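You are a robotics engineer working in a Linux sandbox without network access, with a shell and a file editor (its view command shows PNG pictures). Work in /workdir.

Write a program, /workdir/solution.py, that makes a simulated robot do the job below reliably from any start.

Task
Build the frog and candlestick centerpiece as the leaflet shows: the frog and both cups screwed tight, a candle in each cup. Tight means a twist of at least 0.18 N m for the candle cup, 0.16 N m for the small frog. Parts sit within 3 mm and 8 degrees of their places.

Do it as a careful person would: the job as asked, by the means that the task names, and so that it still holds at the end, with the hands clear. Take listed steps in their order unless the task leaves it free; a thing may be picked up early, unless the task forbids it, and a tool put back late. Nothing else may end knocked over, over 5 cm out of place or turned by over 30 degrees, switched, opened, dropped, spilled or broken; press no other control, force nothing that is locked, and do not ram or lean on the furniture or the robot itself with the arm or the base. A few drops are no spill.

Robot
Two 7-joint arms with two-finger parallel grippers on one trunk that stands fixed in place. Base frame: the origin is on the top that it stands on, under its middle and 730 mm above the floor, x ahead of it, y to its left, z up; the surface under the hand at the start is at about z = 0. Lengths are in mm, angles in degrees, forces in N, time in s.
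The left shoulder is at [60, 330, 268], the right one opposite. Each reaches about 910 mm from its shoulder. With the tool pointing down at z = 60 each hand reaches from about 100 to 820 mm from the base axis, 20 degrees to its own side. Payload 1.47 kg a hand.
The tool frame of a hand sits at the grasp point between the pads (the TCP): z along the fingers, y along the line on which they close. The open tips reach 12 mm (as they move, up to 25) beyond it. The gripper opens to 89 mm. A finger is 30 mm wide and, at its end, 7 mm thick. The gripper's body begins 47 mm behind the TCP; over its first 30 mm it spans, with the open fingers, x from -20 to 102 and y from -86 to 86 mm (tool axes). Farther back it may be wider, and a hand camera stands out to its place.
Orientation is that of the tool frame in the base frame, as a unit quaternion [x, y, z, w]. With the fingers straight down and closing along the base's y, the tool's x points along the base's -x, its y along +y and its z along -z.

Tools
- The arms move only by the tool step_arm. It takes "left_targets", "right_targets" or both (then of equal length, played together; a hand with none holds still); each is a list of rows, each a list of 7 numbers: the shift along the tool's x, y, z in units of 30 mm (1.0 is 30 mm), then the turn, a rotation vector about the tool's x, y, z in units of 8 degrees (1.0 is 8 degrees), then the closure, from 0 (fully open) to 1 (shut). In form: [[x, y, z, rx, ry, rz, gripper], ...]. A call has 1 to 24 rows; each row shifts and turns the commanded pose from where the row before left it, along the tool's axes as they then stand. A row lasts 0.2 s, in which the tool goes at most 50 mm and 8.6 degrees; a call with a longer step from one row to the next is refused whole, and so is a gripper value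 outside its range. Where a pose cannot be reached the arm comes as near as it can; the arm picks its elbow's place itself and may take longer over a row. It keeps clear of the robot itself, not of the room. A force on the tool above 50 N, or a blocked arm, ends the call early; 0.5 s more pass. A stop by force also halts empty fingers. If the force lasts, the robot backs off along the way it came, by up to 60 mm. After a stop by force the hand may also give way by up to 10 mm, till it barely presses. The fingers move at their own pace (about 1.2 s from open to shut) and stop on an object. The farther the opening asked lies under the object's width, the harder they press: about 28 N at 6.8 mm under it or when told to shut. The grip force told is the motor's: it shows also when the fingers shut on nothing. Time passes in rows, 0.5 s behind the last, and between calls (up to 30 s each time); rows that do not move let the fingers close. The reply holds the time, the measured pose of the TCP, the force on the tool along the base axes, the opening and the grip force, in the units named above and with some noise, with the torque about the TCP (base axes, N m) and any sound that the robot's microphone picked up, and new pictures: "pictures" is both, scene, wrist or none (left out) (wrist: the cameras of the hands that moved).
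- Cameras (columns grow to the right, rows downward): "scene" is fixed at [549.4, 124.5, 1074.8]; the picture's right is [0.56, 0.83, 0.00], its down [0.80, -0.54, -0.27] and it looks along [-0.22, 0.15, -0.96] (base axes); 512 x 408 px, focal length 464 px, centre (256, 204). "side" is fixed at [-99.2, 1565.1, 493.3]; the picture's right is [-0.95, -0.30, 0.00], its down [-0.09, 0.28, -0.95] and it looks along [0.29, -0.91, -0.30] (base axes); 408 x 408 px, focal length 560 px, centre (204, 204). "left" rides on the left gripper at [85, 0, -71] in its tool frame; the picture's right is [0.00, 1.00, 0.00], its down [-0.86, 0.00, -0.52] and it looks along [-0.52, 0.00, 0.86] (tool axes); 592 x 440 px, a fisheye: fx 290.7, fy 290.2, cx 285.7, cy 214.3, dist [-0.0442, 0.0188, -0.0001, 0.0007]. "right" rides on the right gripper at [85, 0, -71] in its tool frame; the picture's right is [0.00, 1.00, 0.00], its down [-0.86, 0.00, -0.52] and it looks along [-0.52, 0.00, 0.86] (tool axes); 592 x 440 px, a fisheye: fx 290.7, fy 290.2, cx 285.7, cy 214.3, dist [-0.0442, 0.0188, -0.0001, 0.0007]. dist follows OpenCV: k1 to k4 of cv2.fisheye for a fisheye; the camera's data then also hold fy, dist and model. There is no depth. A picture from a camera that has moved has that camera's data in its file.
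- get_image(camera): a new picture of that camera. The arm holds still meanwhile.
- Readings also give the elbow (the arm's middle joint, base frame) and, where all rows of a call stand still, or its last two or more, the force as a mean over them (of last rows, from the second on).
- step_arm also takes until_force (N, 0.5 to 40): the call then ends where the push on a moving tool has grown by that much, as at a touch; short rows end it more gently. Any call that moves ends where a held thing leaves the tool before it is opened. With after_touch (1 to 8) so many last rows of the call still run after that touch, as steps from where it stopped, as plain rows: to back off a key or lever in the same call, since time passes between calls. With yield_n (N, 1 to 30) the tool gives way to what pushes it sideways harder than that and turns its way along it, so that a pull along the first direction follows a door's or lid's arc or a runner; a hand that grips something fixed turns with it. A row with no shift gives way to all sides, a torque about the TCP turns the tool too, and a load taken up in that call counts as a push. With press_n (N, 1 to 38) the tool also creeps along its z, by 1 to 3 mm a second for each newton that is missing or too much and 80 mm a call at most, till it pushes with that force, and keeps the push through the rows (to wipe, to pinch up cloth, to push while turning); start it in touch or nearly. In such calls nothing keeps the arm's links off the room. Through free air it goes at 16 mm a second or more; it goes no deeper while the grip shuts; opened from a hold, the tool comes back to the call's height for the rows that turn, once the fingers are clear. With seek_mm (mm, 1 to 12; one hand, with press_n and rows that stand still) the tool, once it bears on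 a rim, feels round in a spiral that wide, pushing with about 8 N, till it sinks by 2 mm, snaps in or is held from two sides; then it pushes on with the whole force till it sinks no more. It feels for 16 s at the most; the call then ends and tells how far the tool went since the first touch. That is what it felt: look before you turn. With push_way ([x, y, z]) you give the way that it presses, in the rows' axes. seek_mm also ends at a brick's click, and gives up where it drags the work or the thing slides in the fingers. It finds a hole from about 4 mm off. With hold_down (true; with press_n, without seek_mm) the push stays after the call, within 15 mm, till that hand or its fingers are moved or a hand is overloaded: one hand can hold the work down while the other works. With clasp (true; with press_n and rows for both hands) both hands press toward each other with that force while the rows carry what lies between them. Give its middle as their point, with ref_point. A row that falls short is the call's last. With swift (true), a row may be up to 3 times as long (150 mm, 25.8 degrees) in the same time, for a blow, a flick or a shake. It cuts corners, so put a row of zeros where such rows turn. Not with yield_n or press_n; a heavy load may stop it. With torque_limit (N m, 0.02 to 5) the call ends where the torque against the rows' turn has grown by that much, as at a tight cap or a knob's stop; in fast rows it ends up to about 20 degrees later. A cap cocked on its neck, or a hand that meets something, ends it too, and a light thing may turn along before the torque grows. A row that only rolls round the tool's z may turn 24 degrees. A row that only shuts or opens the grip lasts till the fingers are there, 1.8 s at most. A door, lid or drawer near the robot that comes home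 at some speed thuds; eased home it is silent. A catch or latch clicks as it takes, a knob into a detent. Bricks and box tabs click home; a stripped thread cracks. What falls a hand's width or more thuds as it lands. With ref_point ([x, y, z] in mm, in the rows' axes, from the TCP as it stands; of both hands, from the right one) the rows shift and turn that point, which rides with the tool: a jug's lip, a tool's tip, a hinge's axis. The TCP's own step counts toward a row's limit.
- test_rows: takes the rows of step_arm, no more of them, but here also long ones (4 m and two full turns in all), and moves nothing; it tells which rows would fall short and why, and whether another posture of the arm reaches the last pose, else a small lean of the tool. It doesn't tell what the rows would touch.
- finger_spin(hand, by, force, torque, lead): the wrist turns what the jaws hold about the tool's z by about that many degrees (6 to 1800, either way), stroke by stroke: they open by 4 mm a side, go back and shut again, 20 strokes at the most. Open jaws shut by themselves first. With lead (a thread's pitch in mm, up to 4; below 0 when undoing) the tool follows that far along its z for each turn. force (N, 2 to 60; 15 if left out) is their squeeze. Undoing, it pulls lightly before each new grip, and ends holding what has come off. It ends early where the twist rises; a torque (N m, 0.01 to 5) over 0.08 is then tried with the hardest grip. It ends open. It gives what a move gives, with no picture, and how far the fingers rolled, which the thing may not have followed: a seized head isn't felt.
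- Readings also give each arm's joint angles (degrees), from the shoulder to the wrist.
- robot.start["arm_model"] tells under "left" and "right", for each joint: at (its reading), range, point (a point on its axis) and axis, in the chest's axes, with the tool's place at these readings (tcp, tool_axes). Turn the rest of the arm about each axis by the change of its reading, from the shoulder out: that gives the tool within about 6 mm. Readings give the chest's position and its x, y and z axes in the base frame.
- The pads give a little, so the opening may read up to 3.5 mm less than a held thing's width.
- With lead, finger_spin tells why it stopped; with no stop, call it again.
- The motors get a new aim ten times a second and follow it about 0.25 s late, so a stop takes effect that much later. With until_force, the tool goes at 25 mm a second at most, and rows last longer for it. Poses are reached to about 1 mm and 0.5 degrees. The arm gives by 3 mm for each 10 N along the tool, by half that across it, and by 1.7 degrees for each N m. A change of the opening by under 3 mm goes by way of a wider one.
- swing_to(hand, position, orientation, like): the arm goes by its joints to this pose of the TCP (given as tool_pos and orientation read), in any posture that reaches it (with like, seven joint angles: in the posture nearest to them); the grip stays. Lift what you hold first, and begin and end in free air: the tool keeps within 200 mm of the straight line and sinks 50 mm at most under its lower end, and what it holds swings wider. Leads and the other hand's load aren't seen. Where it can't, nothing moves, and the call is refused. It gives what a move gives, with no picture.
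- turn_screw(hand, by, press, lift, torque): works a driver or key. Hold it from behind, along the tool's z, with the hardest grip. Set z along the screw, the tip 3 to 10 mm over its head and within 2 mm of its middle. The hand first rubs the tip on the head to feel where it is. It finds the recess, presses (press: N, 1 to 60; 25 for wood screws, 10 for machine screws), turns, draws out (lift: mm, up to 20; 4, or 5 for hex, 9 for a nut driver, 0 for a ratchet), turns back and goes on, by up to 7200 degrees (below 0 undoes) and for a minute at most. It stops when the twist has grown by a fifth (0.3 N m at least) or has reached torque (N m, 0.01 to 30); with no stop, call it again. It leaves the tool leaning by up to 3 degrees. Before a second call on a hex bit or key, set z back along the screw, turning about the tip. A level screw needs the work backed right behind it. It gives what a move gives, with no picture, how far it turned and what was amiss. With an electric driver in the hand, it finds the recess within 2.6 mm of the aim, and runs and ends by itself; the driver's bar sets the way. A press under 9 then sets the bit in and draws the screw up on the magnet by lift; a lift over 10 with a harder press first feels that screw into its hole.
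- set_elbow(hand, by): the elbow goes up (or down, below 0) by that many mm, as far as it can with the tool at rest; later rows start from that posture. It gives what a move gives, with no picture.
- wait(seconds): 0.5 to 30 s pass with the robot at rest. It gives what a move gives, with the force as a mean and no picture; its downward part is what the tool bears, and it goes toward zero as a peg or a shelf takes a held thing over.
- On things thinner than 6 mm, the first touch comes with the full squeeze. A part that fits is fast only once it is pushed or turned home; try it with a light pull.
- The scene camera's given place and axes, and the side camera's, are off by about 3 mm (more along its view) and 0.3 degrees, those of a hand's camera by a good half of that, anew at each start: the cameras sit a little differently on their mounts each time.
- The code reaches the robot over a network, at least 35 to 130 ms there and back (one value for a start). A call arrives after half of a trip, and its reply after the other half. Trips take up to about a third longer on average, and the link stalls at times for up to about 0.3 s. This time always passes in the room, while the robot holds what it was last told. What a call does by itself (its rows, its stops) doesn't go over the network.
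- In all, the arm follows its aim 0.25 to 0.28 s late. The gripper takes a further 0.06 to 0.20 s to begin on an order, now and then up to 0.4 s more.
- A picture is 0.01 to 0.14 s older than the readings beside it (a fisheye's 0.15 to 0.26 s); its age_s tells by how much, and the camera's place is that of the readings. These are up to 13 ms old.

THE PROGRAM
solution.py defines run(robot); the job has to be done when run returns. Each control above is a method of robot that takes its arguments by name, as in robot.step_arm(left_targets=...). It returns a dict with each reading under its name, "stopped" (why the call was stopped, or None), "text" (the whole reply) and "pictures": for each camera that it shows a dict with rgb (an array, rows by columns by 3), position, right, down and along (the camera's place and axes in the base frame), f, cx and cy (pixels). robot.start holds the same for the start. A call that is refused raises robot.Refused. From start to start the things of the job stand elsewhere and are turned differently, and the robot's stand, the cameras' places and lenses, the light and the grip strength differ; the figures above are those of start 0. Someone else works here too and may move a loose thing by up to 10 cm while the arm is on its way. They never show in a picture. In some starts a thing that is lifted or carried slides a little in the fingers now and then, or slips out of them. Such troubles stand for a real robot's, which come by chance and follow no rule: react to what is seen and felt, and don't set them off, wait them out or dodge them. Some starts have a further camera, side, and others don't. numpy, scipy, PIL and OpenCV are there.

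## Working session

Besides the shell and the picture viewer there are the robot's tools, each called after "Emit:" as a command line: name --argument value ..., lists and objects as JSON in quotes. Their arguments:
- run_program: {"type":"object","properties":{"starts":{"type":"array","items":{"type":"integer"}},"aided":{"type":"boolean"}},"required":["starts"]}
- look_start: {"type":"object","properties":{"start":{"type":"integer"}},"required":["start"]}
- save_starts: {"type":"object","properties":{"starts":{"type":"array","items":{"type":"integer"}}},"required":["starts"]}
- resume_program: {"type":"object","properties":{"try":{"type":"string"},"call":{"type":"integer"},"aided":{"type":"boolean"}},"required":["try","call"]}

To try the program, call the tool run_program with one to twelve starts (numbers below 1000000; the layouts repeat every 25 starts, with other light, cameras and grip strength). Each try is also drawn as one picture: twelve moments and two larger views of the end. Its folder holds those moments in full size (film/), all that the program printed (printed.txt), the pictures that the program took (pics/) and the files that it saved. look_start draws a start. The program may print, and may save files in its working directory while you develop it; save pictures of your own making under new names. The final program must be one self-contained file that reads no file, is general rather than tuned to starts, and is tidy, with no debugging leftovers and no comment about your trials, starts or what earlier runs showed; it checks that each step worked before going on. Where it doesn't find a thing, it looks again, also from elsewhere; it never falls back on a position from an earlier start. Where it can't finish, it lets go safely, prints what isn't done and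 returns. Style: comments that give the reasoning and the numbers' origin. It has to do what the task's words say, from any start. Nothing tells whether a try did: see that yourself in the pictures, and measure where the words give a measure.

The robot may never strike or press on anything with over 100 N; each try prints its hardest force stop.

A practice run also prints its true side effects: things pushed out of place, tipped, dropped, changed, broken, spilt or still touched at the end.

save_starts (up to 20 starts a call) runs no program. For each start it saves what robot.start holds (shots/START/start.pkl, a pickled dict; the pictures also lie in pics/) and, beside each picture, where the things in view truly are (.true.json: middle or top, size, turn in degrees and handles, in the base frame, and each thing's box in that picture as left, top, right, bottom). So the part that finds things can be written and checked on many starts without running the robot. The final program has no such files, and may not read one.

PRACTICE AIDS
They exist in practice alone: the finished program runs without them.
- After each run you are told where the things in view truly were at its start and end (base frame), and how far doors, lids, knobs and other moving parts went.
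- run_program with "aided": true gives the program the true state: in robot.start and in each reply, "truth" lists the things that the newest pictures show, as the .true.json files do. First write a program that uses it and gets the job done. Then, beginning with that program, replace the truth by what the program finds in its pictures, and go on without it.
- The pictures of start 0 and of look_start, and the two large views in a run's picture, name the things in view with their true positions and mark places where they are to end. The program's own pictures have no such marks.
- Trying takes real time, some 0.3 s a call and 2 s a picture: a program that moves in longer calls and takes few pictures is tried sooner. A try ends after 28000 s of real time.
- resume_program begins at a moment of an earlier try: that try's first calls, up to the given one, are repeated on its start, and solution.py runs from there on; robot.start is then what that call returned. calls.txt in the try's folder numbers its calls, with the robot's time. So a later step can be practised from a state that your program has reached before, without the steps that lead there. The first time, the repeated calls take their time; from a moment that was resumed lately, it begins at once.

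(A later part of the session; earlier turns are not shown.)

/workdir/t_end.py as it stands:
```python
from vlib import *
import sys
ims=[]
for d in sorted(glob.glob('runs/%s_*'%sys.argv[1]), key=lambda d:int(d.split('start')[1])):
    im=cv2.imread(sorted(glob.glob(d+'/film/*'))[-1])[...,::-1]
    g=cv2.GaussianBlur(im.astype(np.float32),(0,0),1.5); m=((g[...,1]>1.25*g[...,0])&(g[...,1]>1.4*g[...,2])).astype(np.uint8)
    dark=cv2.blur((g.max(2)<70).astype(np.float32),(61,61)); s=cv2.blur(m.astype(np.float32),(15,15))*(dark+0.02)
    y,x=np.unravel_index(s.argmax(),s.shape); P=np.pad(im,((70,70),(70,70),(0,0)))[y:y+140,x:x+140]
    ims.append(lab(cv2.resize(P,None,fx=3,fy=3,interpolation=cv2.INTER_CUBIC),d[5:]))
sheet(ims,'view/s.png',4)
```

View /workdir/view/s.png

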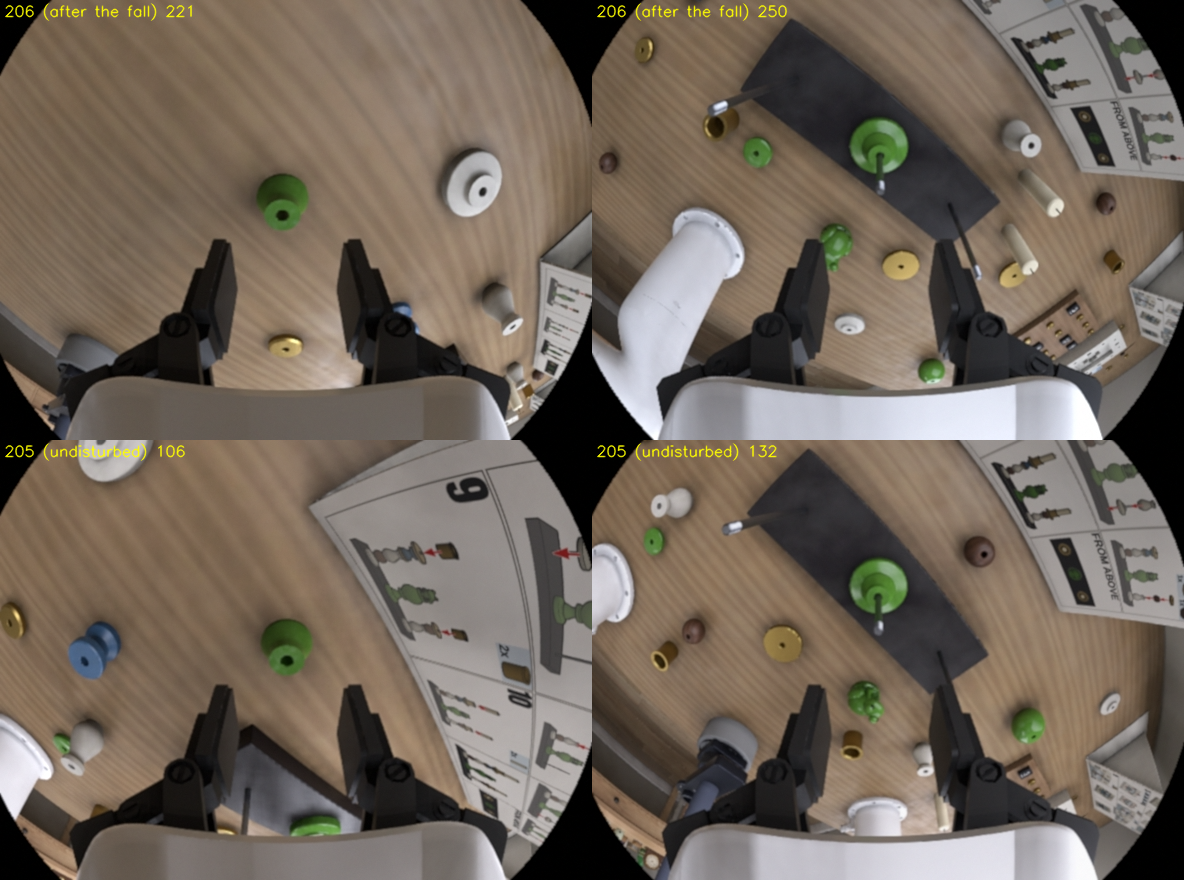

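Emit:
run_program --starts '[217,218,219,220,221,222,223,224,225,226,227,228]'

```text
start 217: the program ran to its end; ended at 1229 s after 684 calls; force stops 0; side effects: none; picture: runs/052_start217/film.png
truly, at the start (base frame, mm): three-rod base middle [383.0, -31.0, 90.0], turned 67.0 degrees; round foot middle [119.0, -26.0, 9.0], turned 152.0 degrees; ball bead middle [181.0, -306.0, 15.0], turned -120.0 degrees; vase spindle middle [407.0, 212.0, 26.0], turned -90.0 degrees; spacer ring middle [228.0, -129.0, 5.0], turned -165.0 degrees; spool spindle middle [28.0, 106.0, 15.0], turned 177.0 degrees; drip pan middle [57.0, -146.0, 6.0], turned 152.0 degrees; finial foot middle [149.0, -122.0, 9.0], turned 114.0 degrees; tapered stem middle [234.0, 56.0, 11.0], turned -61.0 degrees; finial collar middle [288.0, 259.0, 5.0], turned 101.0 degrees; finial ball middle [539.0, -346.0, 25.0], turned -17.0 degrees; round foot middle [291.0, -335.0, 9.0], turned -66.0 degrees; vase spindle middle [218.0, -202.0, 26.0], turned 141.0 degrees; ball bead middle [216.0, 272.0, 15.0], turned 58.0 degrees; drip pan middle [460.0, -259.0, 6.0], turned 141.0 degrees; short candle middle [456.0, -390.0, 44.0], turned 139.0 degrees
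truly, at the end (base frame, mm): three-rod base middle [379.0, -28.0, 90.0], turned 68.0 degrees; round foot middle [420.0, 69.0, 31.0], turned -180.0 degrees; ball bead middle [420.0, 69.0, 106.0], turned -83.0 degrees; vase spindle middle [339.0, -125.0, 95.0], turned -132.0 degrees; spacer ring middle [340.0, -125.0, 125.0], turned -153.0 degrees; spool spindle middle [339.0, -125.0, 145.0], turned 170.0 degrees; drip pan middle [419.0, 69.0, 126.0], turned 149.0 degrees; finial foot middle [379.0, -29.0, 30.0], turned 92.0 degrees; tapered stem middle [380.0, -28.0, 50.0], turned -80.0 degrees; finial collar middle [380.0, -28.0, 66.0], turned 76.0 degrees; finial ball middle [379.0, -28.0, 96.0], turned 29.0 degrees; round foot middle [339.0, -125.0, 31.0], turned -57.0 degrees; vase spindle middle [419.0, 69.0, 66.0], turned 178.0 degrees; ball bead middle [340.0, -126.0, 54.0], turned 21.0 degrees; drip pan middle [340.0, -125.0, 165.0], turned -163.0 degrees; short candle middle [419.0, 69.0, 189.0], turned -165.0 degrees
Done.

start 218: the program ran to its end; ended at 1345 s after 733 calls; force stops 0; side effects: none; picture: runs/052_start218/film.png
truly, at the start (base frame, mm): three-rod base middle [384.0, -380.0, 90.0], turned -71.0 degrees; round foot middle [154.0, -265.0, 9.0], turned 156.0 degrees; ball bead middle [251.0, -574.0, 15.0], turned -64.0 degrees; vase spindle middle [312.0, 37.0, 26.0], turned 43.0 degrees; spacer ring middle [214.0, -119.0, 5.0], turned 113.0 degrees; spool spindle middle [185.0, -35.0, 15.0], turned -7.0 degrees; drip pan middle [94.0, -592.0, 6.0], turned 33.0 degrees; finial foot middle [98.0, -434.0, 9.0], turned -99.0 degrees; tapered stem middle [455.0, -133.0, 11.0], turned 64.0 degrees;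 finial collar middle [115.0, -66.0, 5.0], turned 124.0 degrees; finial ball middle [500.0, -674.0, 25.0], turned -22.0 degrees; round foot middle [352.0, -639.0, 9.0], turned 53.0 degrees; vase spindle middle [389.0, -730.0, 26.0], turned -121.0 degrees; ball bead middle [249.0, -514.0, 15.0], turned 178.0 degrees; drip pan middle [5.0, -645.0, 6.0], turned 17.0 degrees; short candle middle [186.0, -657.0, 44.0], turned 142.0 degrees
truly, at the end (base frame, mm): three-rod base middle [381.0, -379.0, 90.0], turned -71.0 degrees; round foot middle [416.0, -478.0, 31.0], turned 101.0 degrees; ball bead middle [346.0, -280.0, 54.0], turned -23.0 degrees; vase spindle middle [347.0, -280.0, 95.0], turned -27.0 degrees; spacer ring middle [347.0, -279.0, 125.0], turned 21.0 degrees; spool spindle middle [348.0, -280.0, 145.0], turned 119.0 degrees; drip pan middle [417.0, -478.0, 126.0], turned 92.0 degrees; finial foot middle [381.0, -379.0, 30.0], turned -40.0 degrees; tapered stem middle [382.0, -379.0, 50.0], turned 25.0 degrees; finial collar middle [382.0, -380.0, 66.0], turned 115.0 degrees; finial ball middle [382.0, -379.0, 96.0], turned 6.0 degrees; round foot middle [346.0, -279.0, 31.0], turned 119.0 degrees; vase spindle middle [416.0, -478.0, 66.0], turned -96.0 degrees; ball bead middle [416.0, -478.0, 106.0], turned -161.0 degrees; drip pan middle [347.0, -281.0, 165.0], turned -111.0 degrees; short candle middle [416.0, -478.0, 189.0], turned -169.0 degrees
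Done.

start 219: the program ran to its end; ended at 1291 s after 734 calls; force stops 0; side effects: none; picture: runs/052_start219/film.png
truly, at the start (base frame, mm): three-rod base middle [330.0, -103.0, 90.0], turned -90.0 degrees; round foot middle [102.0, 104.0, 9.0], turned -21.0 degrees; ball bead middle [568.0, -581.0, 15.0], turned -44.0 degrees; vase spindle middle [384.0, 147.0, 26.0], turned 146.0 degrees; spacer ring middle [210.0, 73.0, 5.0], turned 0.0 degrees; spool spindle middle [316.0, 262.0, 15.0], turned -149.0 degrees; drip pan middle [570.0, -453.0, 6.0], turned -4.0 degrees; finial foot middle [175.0, -370.0, 9.0], turned 17.0 degrees; tapered stem middle [163.0, 6.0, 11.0], turned -66.0 degrees; finial collar middle [171.0, -167.0, 5.0], turned -43.0 degrees; finial ball middle [361.0, -423.0, 25.0], turned 16.0 degrees; round foot middle [311.0, -509.0, 9.0], turned -145.0 degrees; vase spindle middle [433.0, -235.0, 26.0], turned 146.0 degrees; ball bead middle [475.0, 179.0, 15.0], turned -177.0 degrees; drip pan middle [379.0, -315.0, 6.0], turned -162.0 degrees; short candle middle [63.0, -464.0, 44.0], turned -36.0 degrees
truly, at the end (base frame, mm): three-rod base middle [326.0, -105.0, 90.0], turned -91.0 degrees; round foot middle [325.0, -210.0, 31.0], turned -57.0 degrees; ball bead middle [324.0, -210.0, 106.0], turned 7.0 degrees; vase spindle middle [326.0, 0.0, 95.0], turned 143.0 degrees; spacer ring middle [327.0, 0.0, 125.0], turned -19.0 degrees; spool spindle middle [327.0, -1.0, 145.0], turned -164.0 degrees; drip pan middle [324.0, -210.0, 126.0], turned 56.0 degrees; finial foot middle [326.0, -105.0, 30.0], turned 73.0 degrees; tapered stem middle [326.0, -105.0, 50.0], turned -104.0 degrees; finial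 collar middle [326.0, -106.0, 66.0], turned -60.0 degrees; finial ball middle [325.0, -104.0, 96.0], turned 74.0 degrees; round foot middle [327.0, -1.0, 31.0], turned -56.0 degrees; vase spindle middle [325.0, -210.0, 66.0], turned 156.0 degrees; ball bead middle [326.0, 0.0, 54.0], turned 178.0 degrees; drip pan middle [327.0, -1.0, 165.0], turned -114.0 degrees; short candle middle [327.0, 0.0, 228.0], turned 106.0 degrees
the frog has slipped
Done.

start 220: the program ran to its end; ended at 1255 s after 676 calls; force stops 0; side effects: none; picture: runs/052_start220/film.png
truly, at the start (base frame, mm): three-rod base middle [350.0, -124.0, 90.0], turned -87.0 degrees; round foot middle [246.0, -103.0, 9.0], turned -106.0 degrees; ball bead middle [110.0, -583.0, 15.0], turned 16.0 degrees; vase spindle middle [412.0, 92.0, 26.0], turned 152.0 degrees; spacer ring middle [256.0, -207.0, 5.0], turned 156.0 degrees; spool spindle middle [248.0, 161.0, 15.0], turned 32.0 degrees; drip pan middle [238.0, -293.0, 6.0], turned -177.0 degrees; finial foot middle [533.0, -420.0, 9.0], turned -58.0 degrees; tapered stem middle [446.0, 7.0, 11.0], turned -113.0 degrees; finial collar middle [446.0, -130.0, 5.0], turned -164.0 degrees; finial ball middle [161.0, -449.0, 25.0], turned 36.0 degrees; round foot middle [276.0, -365.0, 9.0], turned -167.0 degrees; vase spindle middle [117.0, -119.0, 26.0], turned 109.0 degrees; ball bead middle [274.0, 92.0, 15.0], turned -9.0 degrees; drip pan middle [271.0, -473.0, 6.0], turned -99.0 degrees; short candle middle [511.0, -512.0, 44.0], turned 35.0 degrees
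truly, at the end (base frame, mm): three-rod base middle [348.0, -135.0, 90.0], turned -87.0 degrees; round foot middle [341.0, -30.0, 31.0], turned -108.0 degrees; ball bead middle [354.0, -240.0, 106.0], turned 119.0 degrees; vase spindle middle [341.0, -31.0, 95.0], turned 145.0 degrees; spacer ring middle [343.0, -30.0, 125.0], turned 129.0 degrees; spool spindle middle [341.0, -30.0, 145.0], turned 10.0 degrees; drip pan middle [355.0, -240.0, 126.0], turned -152.0 degrees; finial foot middle [348.0, -135.0, 30.0], turned -25.0 degrees; tapered stem middle [349.0, -135.0, 50.0], turned -115.0 degrees; finial collar middle [349.0, -136.0, 66.0], turned -157.0 degrees; finial ball middle [348.0, -136.0, 96.0], turned 120.0 degrees; round foot middle [354.0, -239.0, 31.0], turned -132.0 degrees; vase spindle middle [355.0, -240.0, 66.0], turned 51.0 degrees; ball bead middle [341.0, -30.0, 54.0], turned -35.0 degrees; drip pan middle [342.0, -31.0, 165.0], turned -18.0 degrees; short candle middle [341.0, -30.0, 228.0], turned 104.0 degrees
Done.

start 221: the program ran to its end; ended at 1278 s after 703 calls; force stops 0; side effects: none; picture: runs/052_start221/film.png
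truly, at the start (base frame, mm): three-rod base middle [350.0, 65.0, 90.0], turned -90.0 degrees; round foot middle [318.0, 434.0, 9.0], turned 167.0 degrees; ball bead middle [153.0, -256.0, 15.0], turned 16.0 degrees; vase spindle middle [491.0, 382.0, 26.0], turned -114.0 degrees; spacer ring middle [207.0, -95.0, 5.0], turned -146.0 degrees; spool spindle middle [250.0, 245.0, 15.0], turned -110.0 degrees; drip pan middle [108.0, 160.0, 6.0], turned -174.0 degrees; finial foot middle [95.0, -160.0, 9.0], turned 177.0 degrees; tapered stem middle [236.0, 178.0, 11.0], turned 39.0 degrees; finial collar middle [163.0, 324.0, 5.0], turned 105.0 degrees; finial ball middle [382.0, -278.0, 25.0], turned 174.0 degrees; round foot middle [471.0, -211.0, 9.0], turned 110.0 degrees; vase spindle middle [259.0, -25.0, 26.0], turned -117.0 degrees; ball bead middle [447.0, 94.0, 15.0], turned 133.0 degrees; drip pan middle [192.0, 103.0, 6.0], turned 28.0 degrees; short candle middle [305.0, -205.0, 44.0], turned -28.0 degrees
truly, at the end (base frame, mm): three-rod base middle [341.0, 72.0, 90.0], turned -90.0 degrees; round foot middle [342.0, 177.0, 31.0], turned 120.0 degrees; ball bead middle [339.0, -34.0, 106.0], turned 23.0 degrees; vase spindle middle [342.0, 176.0, 95.0], turned -157.0 degrees; spacer ring middle [342.0, 176.0, 125.0], turned -105.0 degrees; spool spindle middle [342.0, 176.0, 145.0], turned -135.0 degrees; drip pan middle [340.0, -34.0, 126.0], turned -153.0 degrees; finial foot middle [341.0, 72.0, 30.0], turned 154.0 degrees; tapered stem middle [341.0, 71.0, 50.0], turned 19.0 degrees; finial collar middle [340.0, 71.0, 66.0], turned 65.0 degrees; finial ball middle [341.0, 71.0, 96.0], turned -167.0 degrees; round foot middle [340.0, -33.0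, 31.0], turned 113.0 degrees; vase spindle middle [340.0, -33.0, 66.0], turned -10.0 degrees; ball bead middle [342.0, 177.0, 54.0], turned 137.0 degrees; drip pan middle [342.0, 177.0, 165.0], turned 58.0 degrees; short candle middle [340.0, -33.0, 189.0], turned -17.0 degrees
ball bead: the ball bead is not between the fingers
ball bead: the ball bead is not where it was
Done.

start 222: the program ran to its end; ended at 1240 s after 712 calls; force stops 0; side effects: none; picture: runs/052_start222/film.png
truly, at the start (base frame, mm): three-rod base middle [420.0, -155.0, 90.0], turned -84.0 degrees; round foot middle [129.0, 34.0, 9.0], turned 174.0 degrees; ball bead middle [520.0, -482.0, 15.0], turned 10.0 degrees; vase spindle middle [292.0, 78.0, 26.0], turned 108.0 degrees; spacer ring middle [467.0, 61.0, 5.0], turned -103.0 degrees; spool spindle middle [493.0, 211.0, 15.0], turned 74.0 degrees; drip pan middle [154.0, -559.0, 6.0], turned -116.0 degrees; finial foot middle [216.0, -479.0, 9.0], turned -1.0 degrees; tapered stem middle [208.0, -29.0, 11.0], turned 176.0 degrees; finial collar middle [127.0, -112.0, 5.0], turned -118.0 degrees; finial ball middle [392.0, -422.0, 25.0], turned -135.0 degrees; round foot middle [131.0, -418.0, 9.0], turned 11.0 degrees; vase spindle middle [208.0, -324.0, 26.0], turned -80.0 degrees; ball bead middle [559.0, 131.0, 15.0], turned 19.0 degrees; drip pan middle [294.0, -461.0, 6.0], turned 26.0 degrees; short candle middle [268.0, -281.0, 44.0], turned -162.0 degrees
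truly, at the end (base frame, mm): three-rod base middle [415.0, -157.0, 90.0], turned -84.0 degrees; round foot middle [405.0, -52.0, 31.0], turned 160.0 degrees; ball bead middle [426.0, -261.0, 106.0], turned 29.0 degrees; vase spindle middle [405.0, -53.0, 95.0], turned 85.0 degrees; spacer ring middle [405.0, -52.0, 125.0], turned -108.0 degrees; spool spindle middle [404.0, -53.0, 145.0], turned 60.0 degrees; drip pan middle [426.0, -262.0, 126.0], turned -38.0 degrees; finial foot middle [415.0, -156.0, 30.0], turned 59.0 degrees; tapered stem middle [415.0, -156.0, 50.0], turned 144.0 degrees; finial collar middle [415.0, -157.0, 66.0], turned -166.0 degrees; finial ball middle [415.0, -157.0, 96.0], turned -132.0 degrees; round foot middle [426.0, -262.0, 31.0], turned 62.0 degrees; vase spindle middle [425.0, -261.0, 66.0], turned -66.0 degrees; ball bead middle [406.0, -52.0, 54.0], turned 14.0 degrees; drip pan middle [405.0, -52.0, 165.0], turned 95.0 degrees; short candle middle [425.0, -261.0, 189.0], turned -164.0 degrees
finial ball: the finial ball is not where it was
the frog has slipped
candle cup: something has been moved
Done.

start 223: the program ran to its end; ended at 1254 s after 663 calls; force stops 0; side effects: none; picture: runs/052_start223/film.png
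truly, at the start (base frame, mm): three-rod base middle [321.0, -142.0, 90.0], turned 88.0 degrees; round foot middle [204.0, -226.0, 9.0], turned -80.0 degrees; ball bead middle [246.0, -354.0, 15.0], turned 52.0 degrees; vase spindle middle [466.0, 168.0, 26.0], turned -3.0 degrees; spacer ring middle [92.0, -34.0, 5.0], turned 170.0 degrees; spool spindle middle [111.0, 211.0, 15.0], turned 10.0 degrees; drip pan middle [353.0, -466.0, 6.0], turned 81.0 degrees; finial foot middle [74.0, -215.0, 9.0], turned -105.0 degrees; tapered stem middle [74.0, 61.0, 11.0], turned 39.0 degrees; finial collar middle [152.0, -9.0, 5.0], turned 155.0 degrees; finial ball middle [574.0, -512.0, 25.0], turned 82.0 degrees; round foot middle [149.0, -472.0, 9.0], turned -9.0 degrees; vase spindle middle [418.0, -317.0, 26.0], turned 4.0 degrees; ball bead middle [219.0, -22.0, 15.0], turned 35.0 degrees; drip pan middle [464.0, -230.0, 6.0], turned -22.0 degrees; short candle middle [482.0, -353.0, 44.0], turned -151.0 degrees
truly, at the end (base frame, mm): three-rod base middle [314.0, -137.0, 90.0], turned 88.0 degrees; round foot middle [318.0, -31.0, 31.0], turned -125.0 degrees; ball bead middle [318.0, -33.0, 106.0], turned 108.0 degrees; vase spindle middle [310.0, -241.0, 95.0], turned -39.0 degrees; spacer ring middle [310.0, -243.0, 125.0], turned -121.0 degrees; spool spindle middle [311.0, -242.0, 145.0], turned 81.0 degrees; drip pan middle [318.0, -33.0, 126.0], turned 154.0 degrees; finial foot middle [314.0, -137.0, 30.0], turned -134.0 degrees; tapered stem middle [313.0, -137.0, 50.0], turned 18.0 degrees; finial collar middle [315.0, -137.0, 66.0], turned 146.0 degrees; finial ball middle [313.0, -137.0, 96.0], turned 147.0 degrees; round foot middle [311.0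, -242.0, 31.0], turned 98.0 degrees; vase spindle middle [318.0, -32.0, 66.0], turned 56.0 degrees; ball bead middle [311.0, -242.0, 54.0], turned -14.0 degrees; drip pan middle [310.0, -242.0, 165.0], turned -45.0 degrees; short candle middle [318.0, -32.0, 189.0], turned -89.0 degrees
finial foot: the fingers did not get round the part
Done.

start 224: the program ran to its end; ended at 1422 s after 734 calls; force stops 0; side effects: none; picture: runs/052_start224/film.png
truly, at the start (base frame, mm): three-rod base middle [309.0, 69.0, 90.0], turned -86.0 degrees; round foot middle [468.0, 328.0, 9.0], turned 165.0 degrees; ball bead middle [386.0, -351.0, 15.0], turned 153.0 degrees; vase spindle middle [87.0, 90.0, 26.0], turned 56.0 degrees; spacer ring middle [409.0, 4.0, 5.0], turned -128.0 degrees; spool spindle middle [365.0, 329.0, 15.0], turned 33.0 degrees; drip pan middle [284.0, -274.0, 6.0], turned 3.0 degrees; finial foot middle [265.0, -170.0, 9.0], turned 29.0 degrees; tapered stem middle [201.0, 241.0, 11.0], turned -2.0 degrees; finial collar middle [134.0, 403.0, 5.0], turned 89.0 degrees; finial ball middle [429.0, -201.0, 25.0], turned -82.0 degrees; round foot middle [355.0, -235.0, 9.0], turned -7.0 degrees; vase spindle middle [361.0, -157.0, 26.0], turned 80.0 degrees; ball bead middle [125.0, 257.0, 15.0], turned 94.0 degrees; drip pan middle [43.0, 228.0, 6.0], turned -152.0 degrees; short candle middle [147.0, -250.0, 44.0], turned -7.0 degrees
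truly, at the end (base frame, mm): three-rod base middle [304.0, 74.0, 90.0], turned -85.0 degrees; round foot middle [312.0, -30.0, 31.0], turned 43.0 degrees; ball bead middle [295.0, 179.0, 54.0], turned -143.0 degrees; vase spindle middle [312.0, -30.0, 66.0], turned 61.0 degrees; spacer ring middle [296.0, 178.0, 125.0], turned -107.0 degrees; spool spindle middle [296.0, 179.0, 145.0], turned 0.0 degrees; drip pan middle [295.0, 178.0, 165.0], turned 39.0 degrees; finial foot middle [304.0, 74.0, 30.0], turned 47.0 degrees; tapered stem middle [304.0, 74.0, 50.0], turned -35.0 degrees; finial collar middle [304.0, 74.0, 66.0], turned 11.0 degrees; finial ball middle [303.0, 75.0, 96.0], turned -63.0 degrees; round foot middle [295.0, 178.0, 31.0], turned 21.0 degrees; vase spindle middle [295.0, 179.0, 95.0], turned 128.0 degrees; ball bead middle [312.0, -31.0, 106.0], turned 88.0 degrees; drip pan middle [312.0, -30.0, 126.0], turned -108.0 degrees; short candle middle [312.0, -31.0, 189.0], turned 1.0 degrees
finial collar: the finial collar is not where it was
finial collar: the finial collar is not where it was
candle cup: something has been moved
candle: the candle is not where it was
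candle: the candle is not where it was
Done.

start 225: the program ran to its end; ended at 1305 s after 681 calls; force stops 0; side effects: none; picture: runs/052_start225/film.png
truly, at the start (base frame, mm): three-rod base middle [345.0, 381.0, 90.0], turned -89.0 degrees; round foot middle [486.0, 611.0, 9.0], turned -21.0 degrees; ball bead middle [254.0, 52.0, 15.0], turned -145.0 degrees; vase spindle middle [97.0, 730.0, 26.0], turned -47.0 degrees; spacer ring middle [376.0, 181.0, 5.0], turned 165.0 degrees; spool spindle middle [265.0, 661.0, 15.0], turned 180.0 degrees; drip pan middle [458.0, -47.0, 6.0], turned -61.0 degrees; finial foot middle [155.0, 126.0, 9.0], turned 28.0 degrees; tapered stem middle [226.0, 479.0, 11.0], turned 47.0 degrees; finial collar middle [391.0, 592.0, 5.0], turned 175.0 degrees; finial ball middle [460.0, 238.0, 25.0], turned 100.0 degrees; round foot middle [356.0, -6.0, 9.0], turned -115.0 degrees; vase spindle middle [256.0, 144.0, 26.0], turned -159.0 degrees; ball bead middle [465.0, 419.0, 15.0], turned 72.0 degrees; drip pan middle [127.0, -19.0, 6.0], turned 166.0 degrees; short candle middle [397.0, 74.0, 44.0], turned -28.0 degrees
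truly, at the end (base frame, mm): three-rod base middle [340.0, 381.0, 90.0], turned -89.0 degrees; round foot middle [338.0, 486.0, 31.0], turned -32.0 degrees; ball bead middle [338.0, 487.0, 54.0], turned -59.0 degrees; vase spindle middle [342.0, 277.0, 66.0], turned -138.0 degrees; spacer ring middle [338.0, 487.0, 125.0], turned -132.0 degrees; spool spindle middle [338.0, 487.0, 145.0], turned 150.0 degrees; drip pan middle [338.0, 486.0, 165.0], turned 11.0 degrees; finial foot middle [340.0, 380.0, 30.0], turned 106.0 degrees; tapered stem middle [341.0, 381.0, 50.0], turned 21.0 degrees; finial collar middle [341.0, 381.0, 66.0], turned 157.0 degrees; finial ball middle [341.0, 381.0, 96.0], turned 133.0 degrees; round foot middle [341.0, 276.0, 31.0], turned -85.0 degrees; vase spindle middle [338.0, 486.0, 95.0], turned -91.0 degrees; ball bead middle [342.0, 276.0, 106.0], turned 25.0 degrees; drip pan middle [342.0, 277.0, 126.0], turned -176.0 degrees; short candle middle [341.0, 276.0, 189.0], turned -2.0 degrees
Done.

start 226: the program ran to its end; ended at 1277 s after 698 calls; force stops 0; side effects: none; picture: runs/052_start226/film.png
truly, at the start (base frame, mm): three-rod base middle [321.0, -129.0, 90.0], turned 90.0 degrees; round foot middle [143.0, 113.0, 9.0], turned 4.0 degrees; ball bead middle [213.0, -72.0, 15.0], turned -166.0 degrees; vase spindle middle [290.0, 151.0, 26.0], turned -144.0 degrees; spacer ring middle [85.0, -116.0, 5.0], turned 85.0 degrees; spool spindle middle [355.0, 124.0, 15.0], turned 122.0 degrees; drip pan middle [261.0, -383.0, 6.0], turned 54.0 degrees; finial foot middle [439.0, -217.0, 9.0], turned 108.0 degrees; tapered stem middle [203.0, 34.0, 11.0], turned -68.0 degrees; finial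 collar middle [370.0, 227.0, 5.0], turned 79.0 degrees; finial ball middle [220.0, -488.0, 25.0], turned -118.0 degrees; round foot middle [78.0, -548.0, 9.0], turned 23.0 degrees; vase spindle middle [396.0, -531.0, 26.0], turned -175.0 degrees; ball bead middle [280.0, 284.0, 15.0], turned -84.0 degrees; drip pan middle [413.0, -296.0, 6.0], turned 98.0 degrees; short candle middle [156.0, -277.0, 44.0], turned 11.0 degrees
truly, at the end (base frame, mm): three-rod base middle [318.0, -126.0, 90.0], turned 90.0 degrees; round foot middle [317.0, -231.0, 31.0], turned -61.0 degrees; ball bead middle [317.0, -232.0, 54.0], turned 153.0 degrees; vase spindle middle [318.0, -231.0, 95.0], turned 162.0 degrees; spacer ring middle [318.0, -231.0, 125.0], turned 42.0 degrees; spool spindle middle [318.0, -232.0, 145.0], turned 85.0 degrees; drip pan middle [319.0, -22.0, 126.0], turned 117.0 degrees; finial foot middle [318.0, -126.0, 30.0], turned 131.0 degrees; tapered stem middle [318.0, -126.0, 50.0], turned -101.0 degrees; finial collar middle [318.0, -126.0, 66.0], turned 55.0 degrees; finial ball middle [319.0, -126.0, 96.0], turned -36.0 degrees; round foot middle [318.0, -22.0, 31.0], turned 155.0 degrees; vase spindle middle [318.0, -21.0, 66.0], turned -103.0 degrees; ball bead middle [318.0, -21.0, 106.0], turned -105.0 degrees; drip pan middle [318.0, -231.0, 165.0], turned 113.0 degrees; short candle middle [317.0, -232.0, 228.0], turned -6.0 degrees
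candle cup: the candle cup is not where it was
Done.

start 227: the program ran to its end; ended at 1287 s after 701 calls; force stops 0; side effects: none; picture: runs/052_start227/film.png
truly, at the start (base frame, mm): three-rod base middle [346.0, 8.0, 90.0], turned -94.0 degrees; round foot middle [248.0, 291.0, 9.0], turned 36.0 degrees; ball bead middle [480.0, -278.0, 15.0], turned 70.0 degrees; vase spindle middle [250.0, 35.0, 26.0], turned -129.0 degrees; spacer ring middle [213.0, -279.0, 5.0], turned 22.0 degrees; spool spindle middle [412.0, 253.0, 15.0], turned -87.0 degrees; drip pan middle [524.0, -345.0, 6.0], turned 92.0 degrees; finial foot middle [133.0, -402.0, 9.0], turned 97.0 degrees; tapered stem middle [171.0, 94.0, 11.0], turned 5.0 degrees; finial collar middle [38.0, 128.0, 5.0], turned -15.0 degrees; finial ball middle [392.0, -231.0, 25.0], turned -154.0 degrees; round foot middle [192.0, -177.0, 9.0], turned -120.0 degrees; vase spindle middle [302.0, -268.0, 26.0], turned -35.0 degrees; ball bead middle [470.0, 239.0, 15.0], turned 142.0 degrees; drip pan middle [103.0, 53.0, 6.0], turned 14.0 degrees; short candle middle [215.0, -399.0, 44.0], turned 61.0 degrees
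truly, at the end (base frame, mm): three-rod base middle [343.0, 5.0, 90.0], turned -94.0 degrees; round foot middle [337.0, -99.0, 31.0], turned -2.0 degrees; ball bead middle [337.0, -100.0, 106.0], turned 114.0 degrees; vase spindle middle [336.0, -100.0, 66.0], turned -115.0 degrees; spacer ring middle [350.0, 110.0, 125.0], turned 60.0 degrees; spool spindle middle [350.0, 110.0, 145.0], turned -90.0 degrees; drip pan middle [350.0, 109.0, 165.0], turned 150.0 degrees; finial foot middle [343.0, 5.0, 30.0], turned 176.0 degrees; tapered stem middle [343.0, 5.0, 50.0], turned -24.0 degrees; finial collar middle [342.0, 5.0, 66.0], turned 2.0 degrees; finial ball middle [342.0, 6.0, 96.0], turned -120.0 degrees; round foot middle [350.0, 110.0, 31.0], turned -151.0 degrees; vase spindle middle [350.0, 110.0, 95.0], turned -27.0 degrees; ball bead middle [349.0, 110.0, 54.0], turned 111.0 degrees; drip pan middle [336.0, -99.0, 126.0], turned -30.0 degrees; short candle middle [349.0, 110.0, 228.0], turned 141.0 degrees
vase spindle: the vase spindle is not where it was
Done.

start 228: the program ran to its end; ended at 1151 s after 659 calls; force stops 0; side effects: none; picture: runs/052_start228/film.png
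truly, at the start (base frame, mm): three-rod base middle [343.0, -231.0, 90.0], turned -90.0 degrees; round foot middle [243.0, 161.0, 9.0], turned -36.0 degrees; ball bead middle [117.0, -225.0, 15.0], turned 76.0 degrees; vase spindle middle [388.0, 56.0, 26.0], turned -1.0 degrees; spacer ring middle [222.0, -361.0, 5.0], turned 127.0 degrees; spool spindle middle [432.0, -124.0, 15.0], turned 61.0 degrees; drip pan middle [581.0, -502.0, 6.0], turned -85.0 degrees; finial foot middle [136.0, -431.0, 9.0], turned 50.0 degrees; tapered stem middle [614.0, 53.0, 11.0], turned -10.0 degrees; finial collar middle [199.0, -170.0, 5.0], turned 118.0 degrees; finial ball middle [413.0, -509.0, 25.0], turned -1.0 degrees; round foot middle [404.0, -608.0, 9.0], turned -57.0 degrees; vase spindle middle [342.0, -484.0, 26.0], turned 174.0 degrees; ball bead middle [309.0, -35.0, 15.0], turned 99.0 degrees; drip pan middle [120.0, -56.0, 6.0], turned -153.0 degrees; short candle middle [522.0, -549.0, 44.0], turned -102.0 degrees
truly, at the end (base frame, mm): three-rod base middle [338.0, -233.0, 90.0], turned -90.0 degrees; round foot middle [339.0, -127.0, 31.0], turned -62.0 degrees; ball bead middle [338.0, -338.0, 106.0], turned 12.0 degrees; vase spindle middle [339.0, -128.0, 95.0], turned -29.0 degrees; spacer ring middle [339.0, -128.0, 125.0], turned 174.0 degrees; spool spindle middle [339.0, -128.0, 145.0], turned 68.0 degrees; drip pan middle [338.0, -128.0, 165.0], turned 40.0 degrees; finial foot middle [338.0, -233.0, 30.0], turned 116.0 degrees; tapered stem middle [338.0, -232.0, 50.0], turned -114.0 degrees; finial collar middle [339.0, -233.0, 66.0], turned 87.0 degrees; finial ball middle [339.0, -233.0, 96.0], turned 45.0 degrees; round foot middle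 [338.0, -338.0, 31.0], turned -35.0 degrees; vase spindle middle [338.0, -338.0, 66.0], turned -142.0 degrees; ball bead middle [339.0, -128.0, 54.0], turned 90.0 degrees; drip pan middle [338.0, -338.0, 126.0], turned -163.0 degrees; short candle middle [339.0, -127.0, 228.0], turned -41.0 degrees
Done.
```

```bash
cd /workdir && python3 t_end.py 052 && md5sum solution.py && grep -c slipped runs/05[12]_*/printed.txt | grep -v ":0"; grep -l "did not get round" runs/05[12]_*/printed.txt
```

```text
524e106609e4bd6774b7e4de35ea1e01  solution.py
runs/051_start206/printed.txt:1
runs/051_start212/printed.txt:1
runs/051_start215/printed.txt:1
runs/052_start219/printed.txt:1
runs/052_start222/printed.txt:1
runs/052_start223/printed.txt
```

View /workdir/view/s.png

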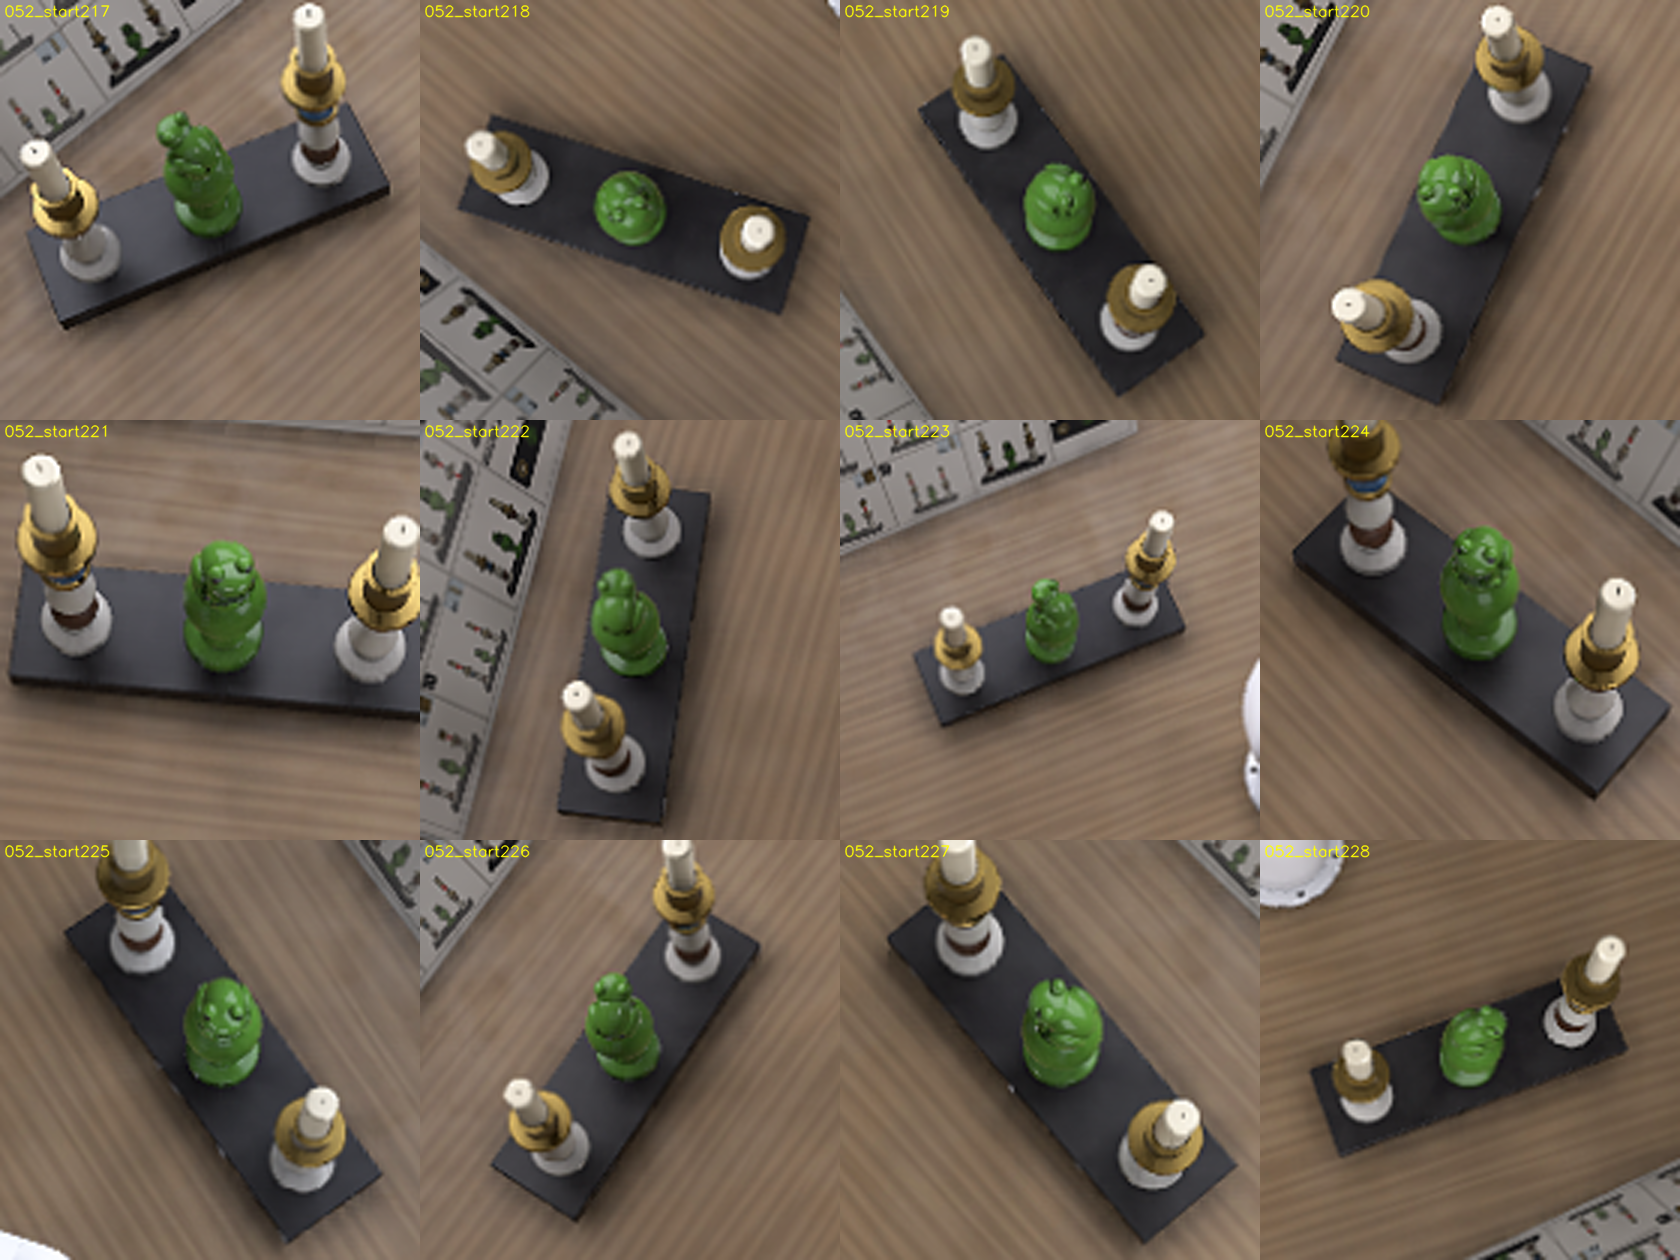

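```bash
cd /workdir && python3 - <<'E'
import cv2,glob,numpy as np
ims=[cv2.resize(cv2.imread(sorted(glob.glob('runs/052_start%d/film/*'%s))[-1]),(768,612),interpolation=cv2.INTER_CUBIC) for s in (224,225)]
cv2.imwrite('view/s.png',np.hstack(ims))
E
```

```text
(no output)
```

View /workdir/view/s.png

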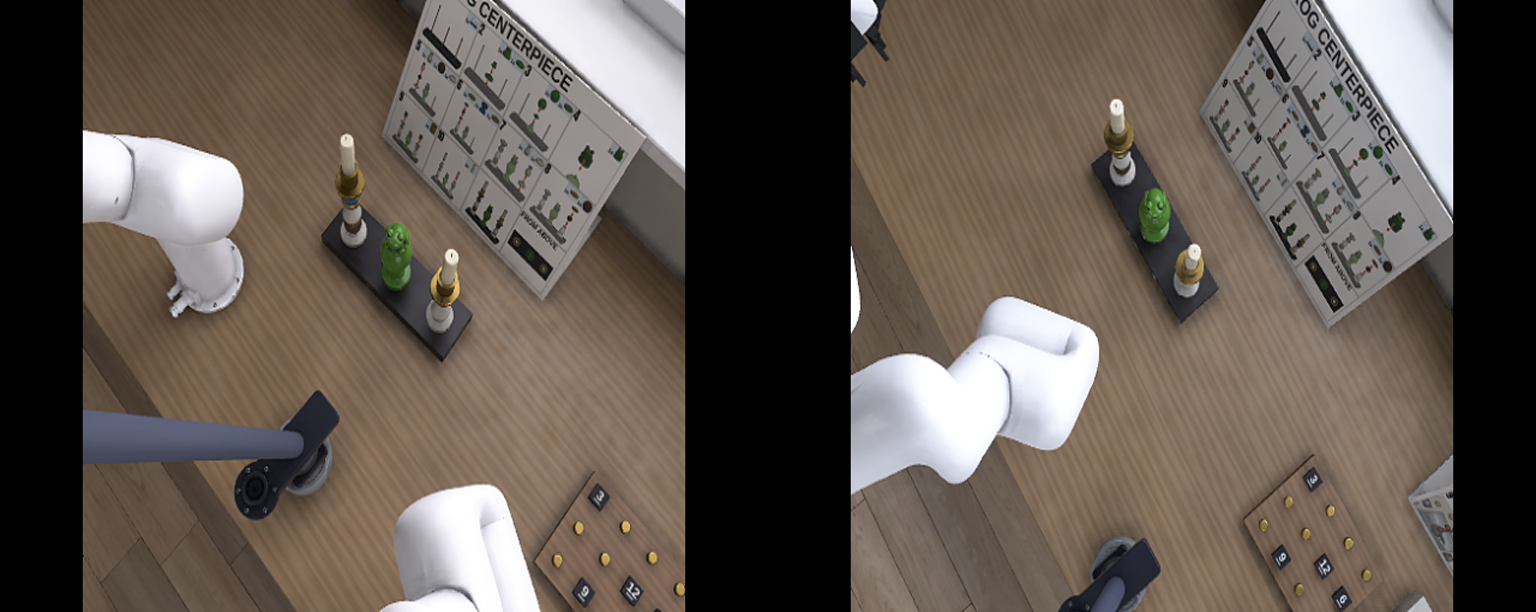

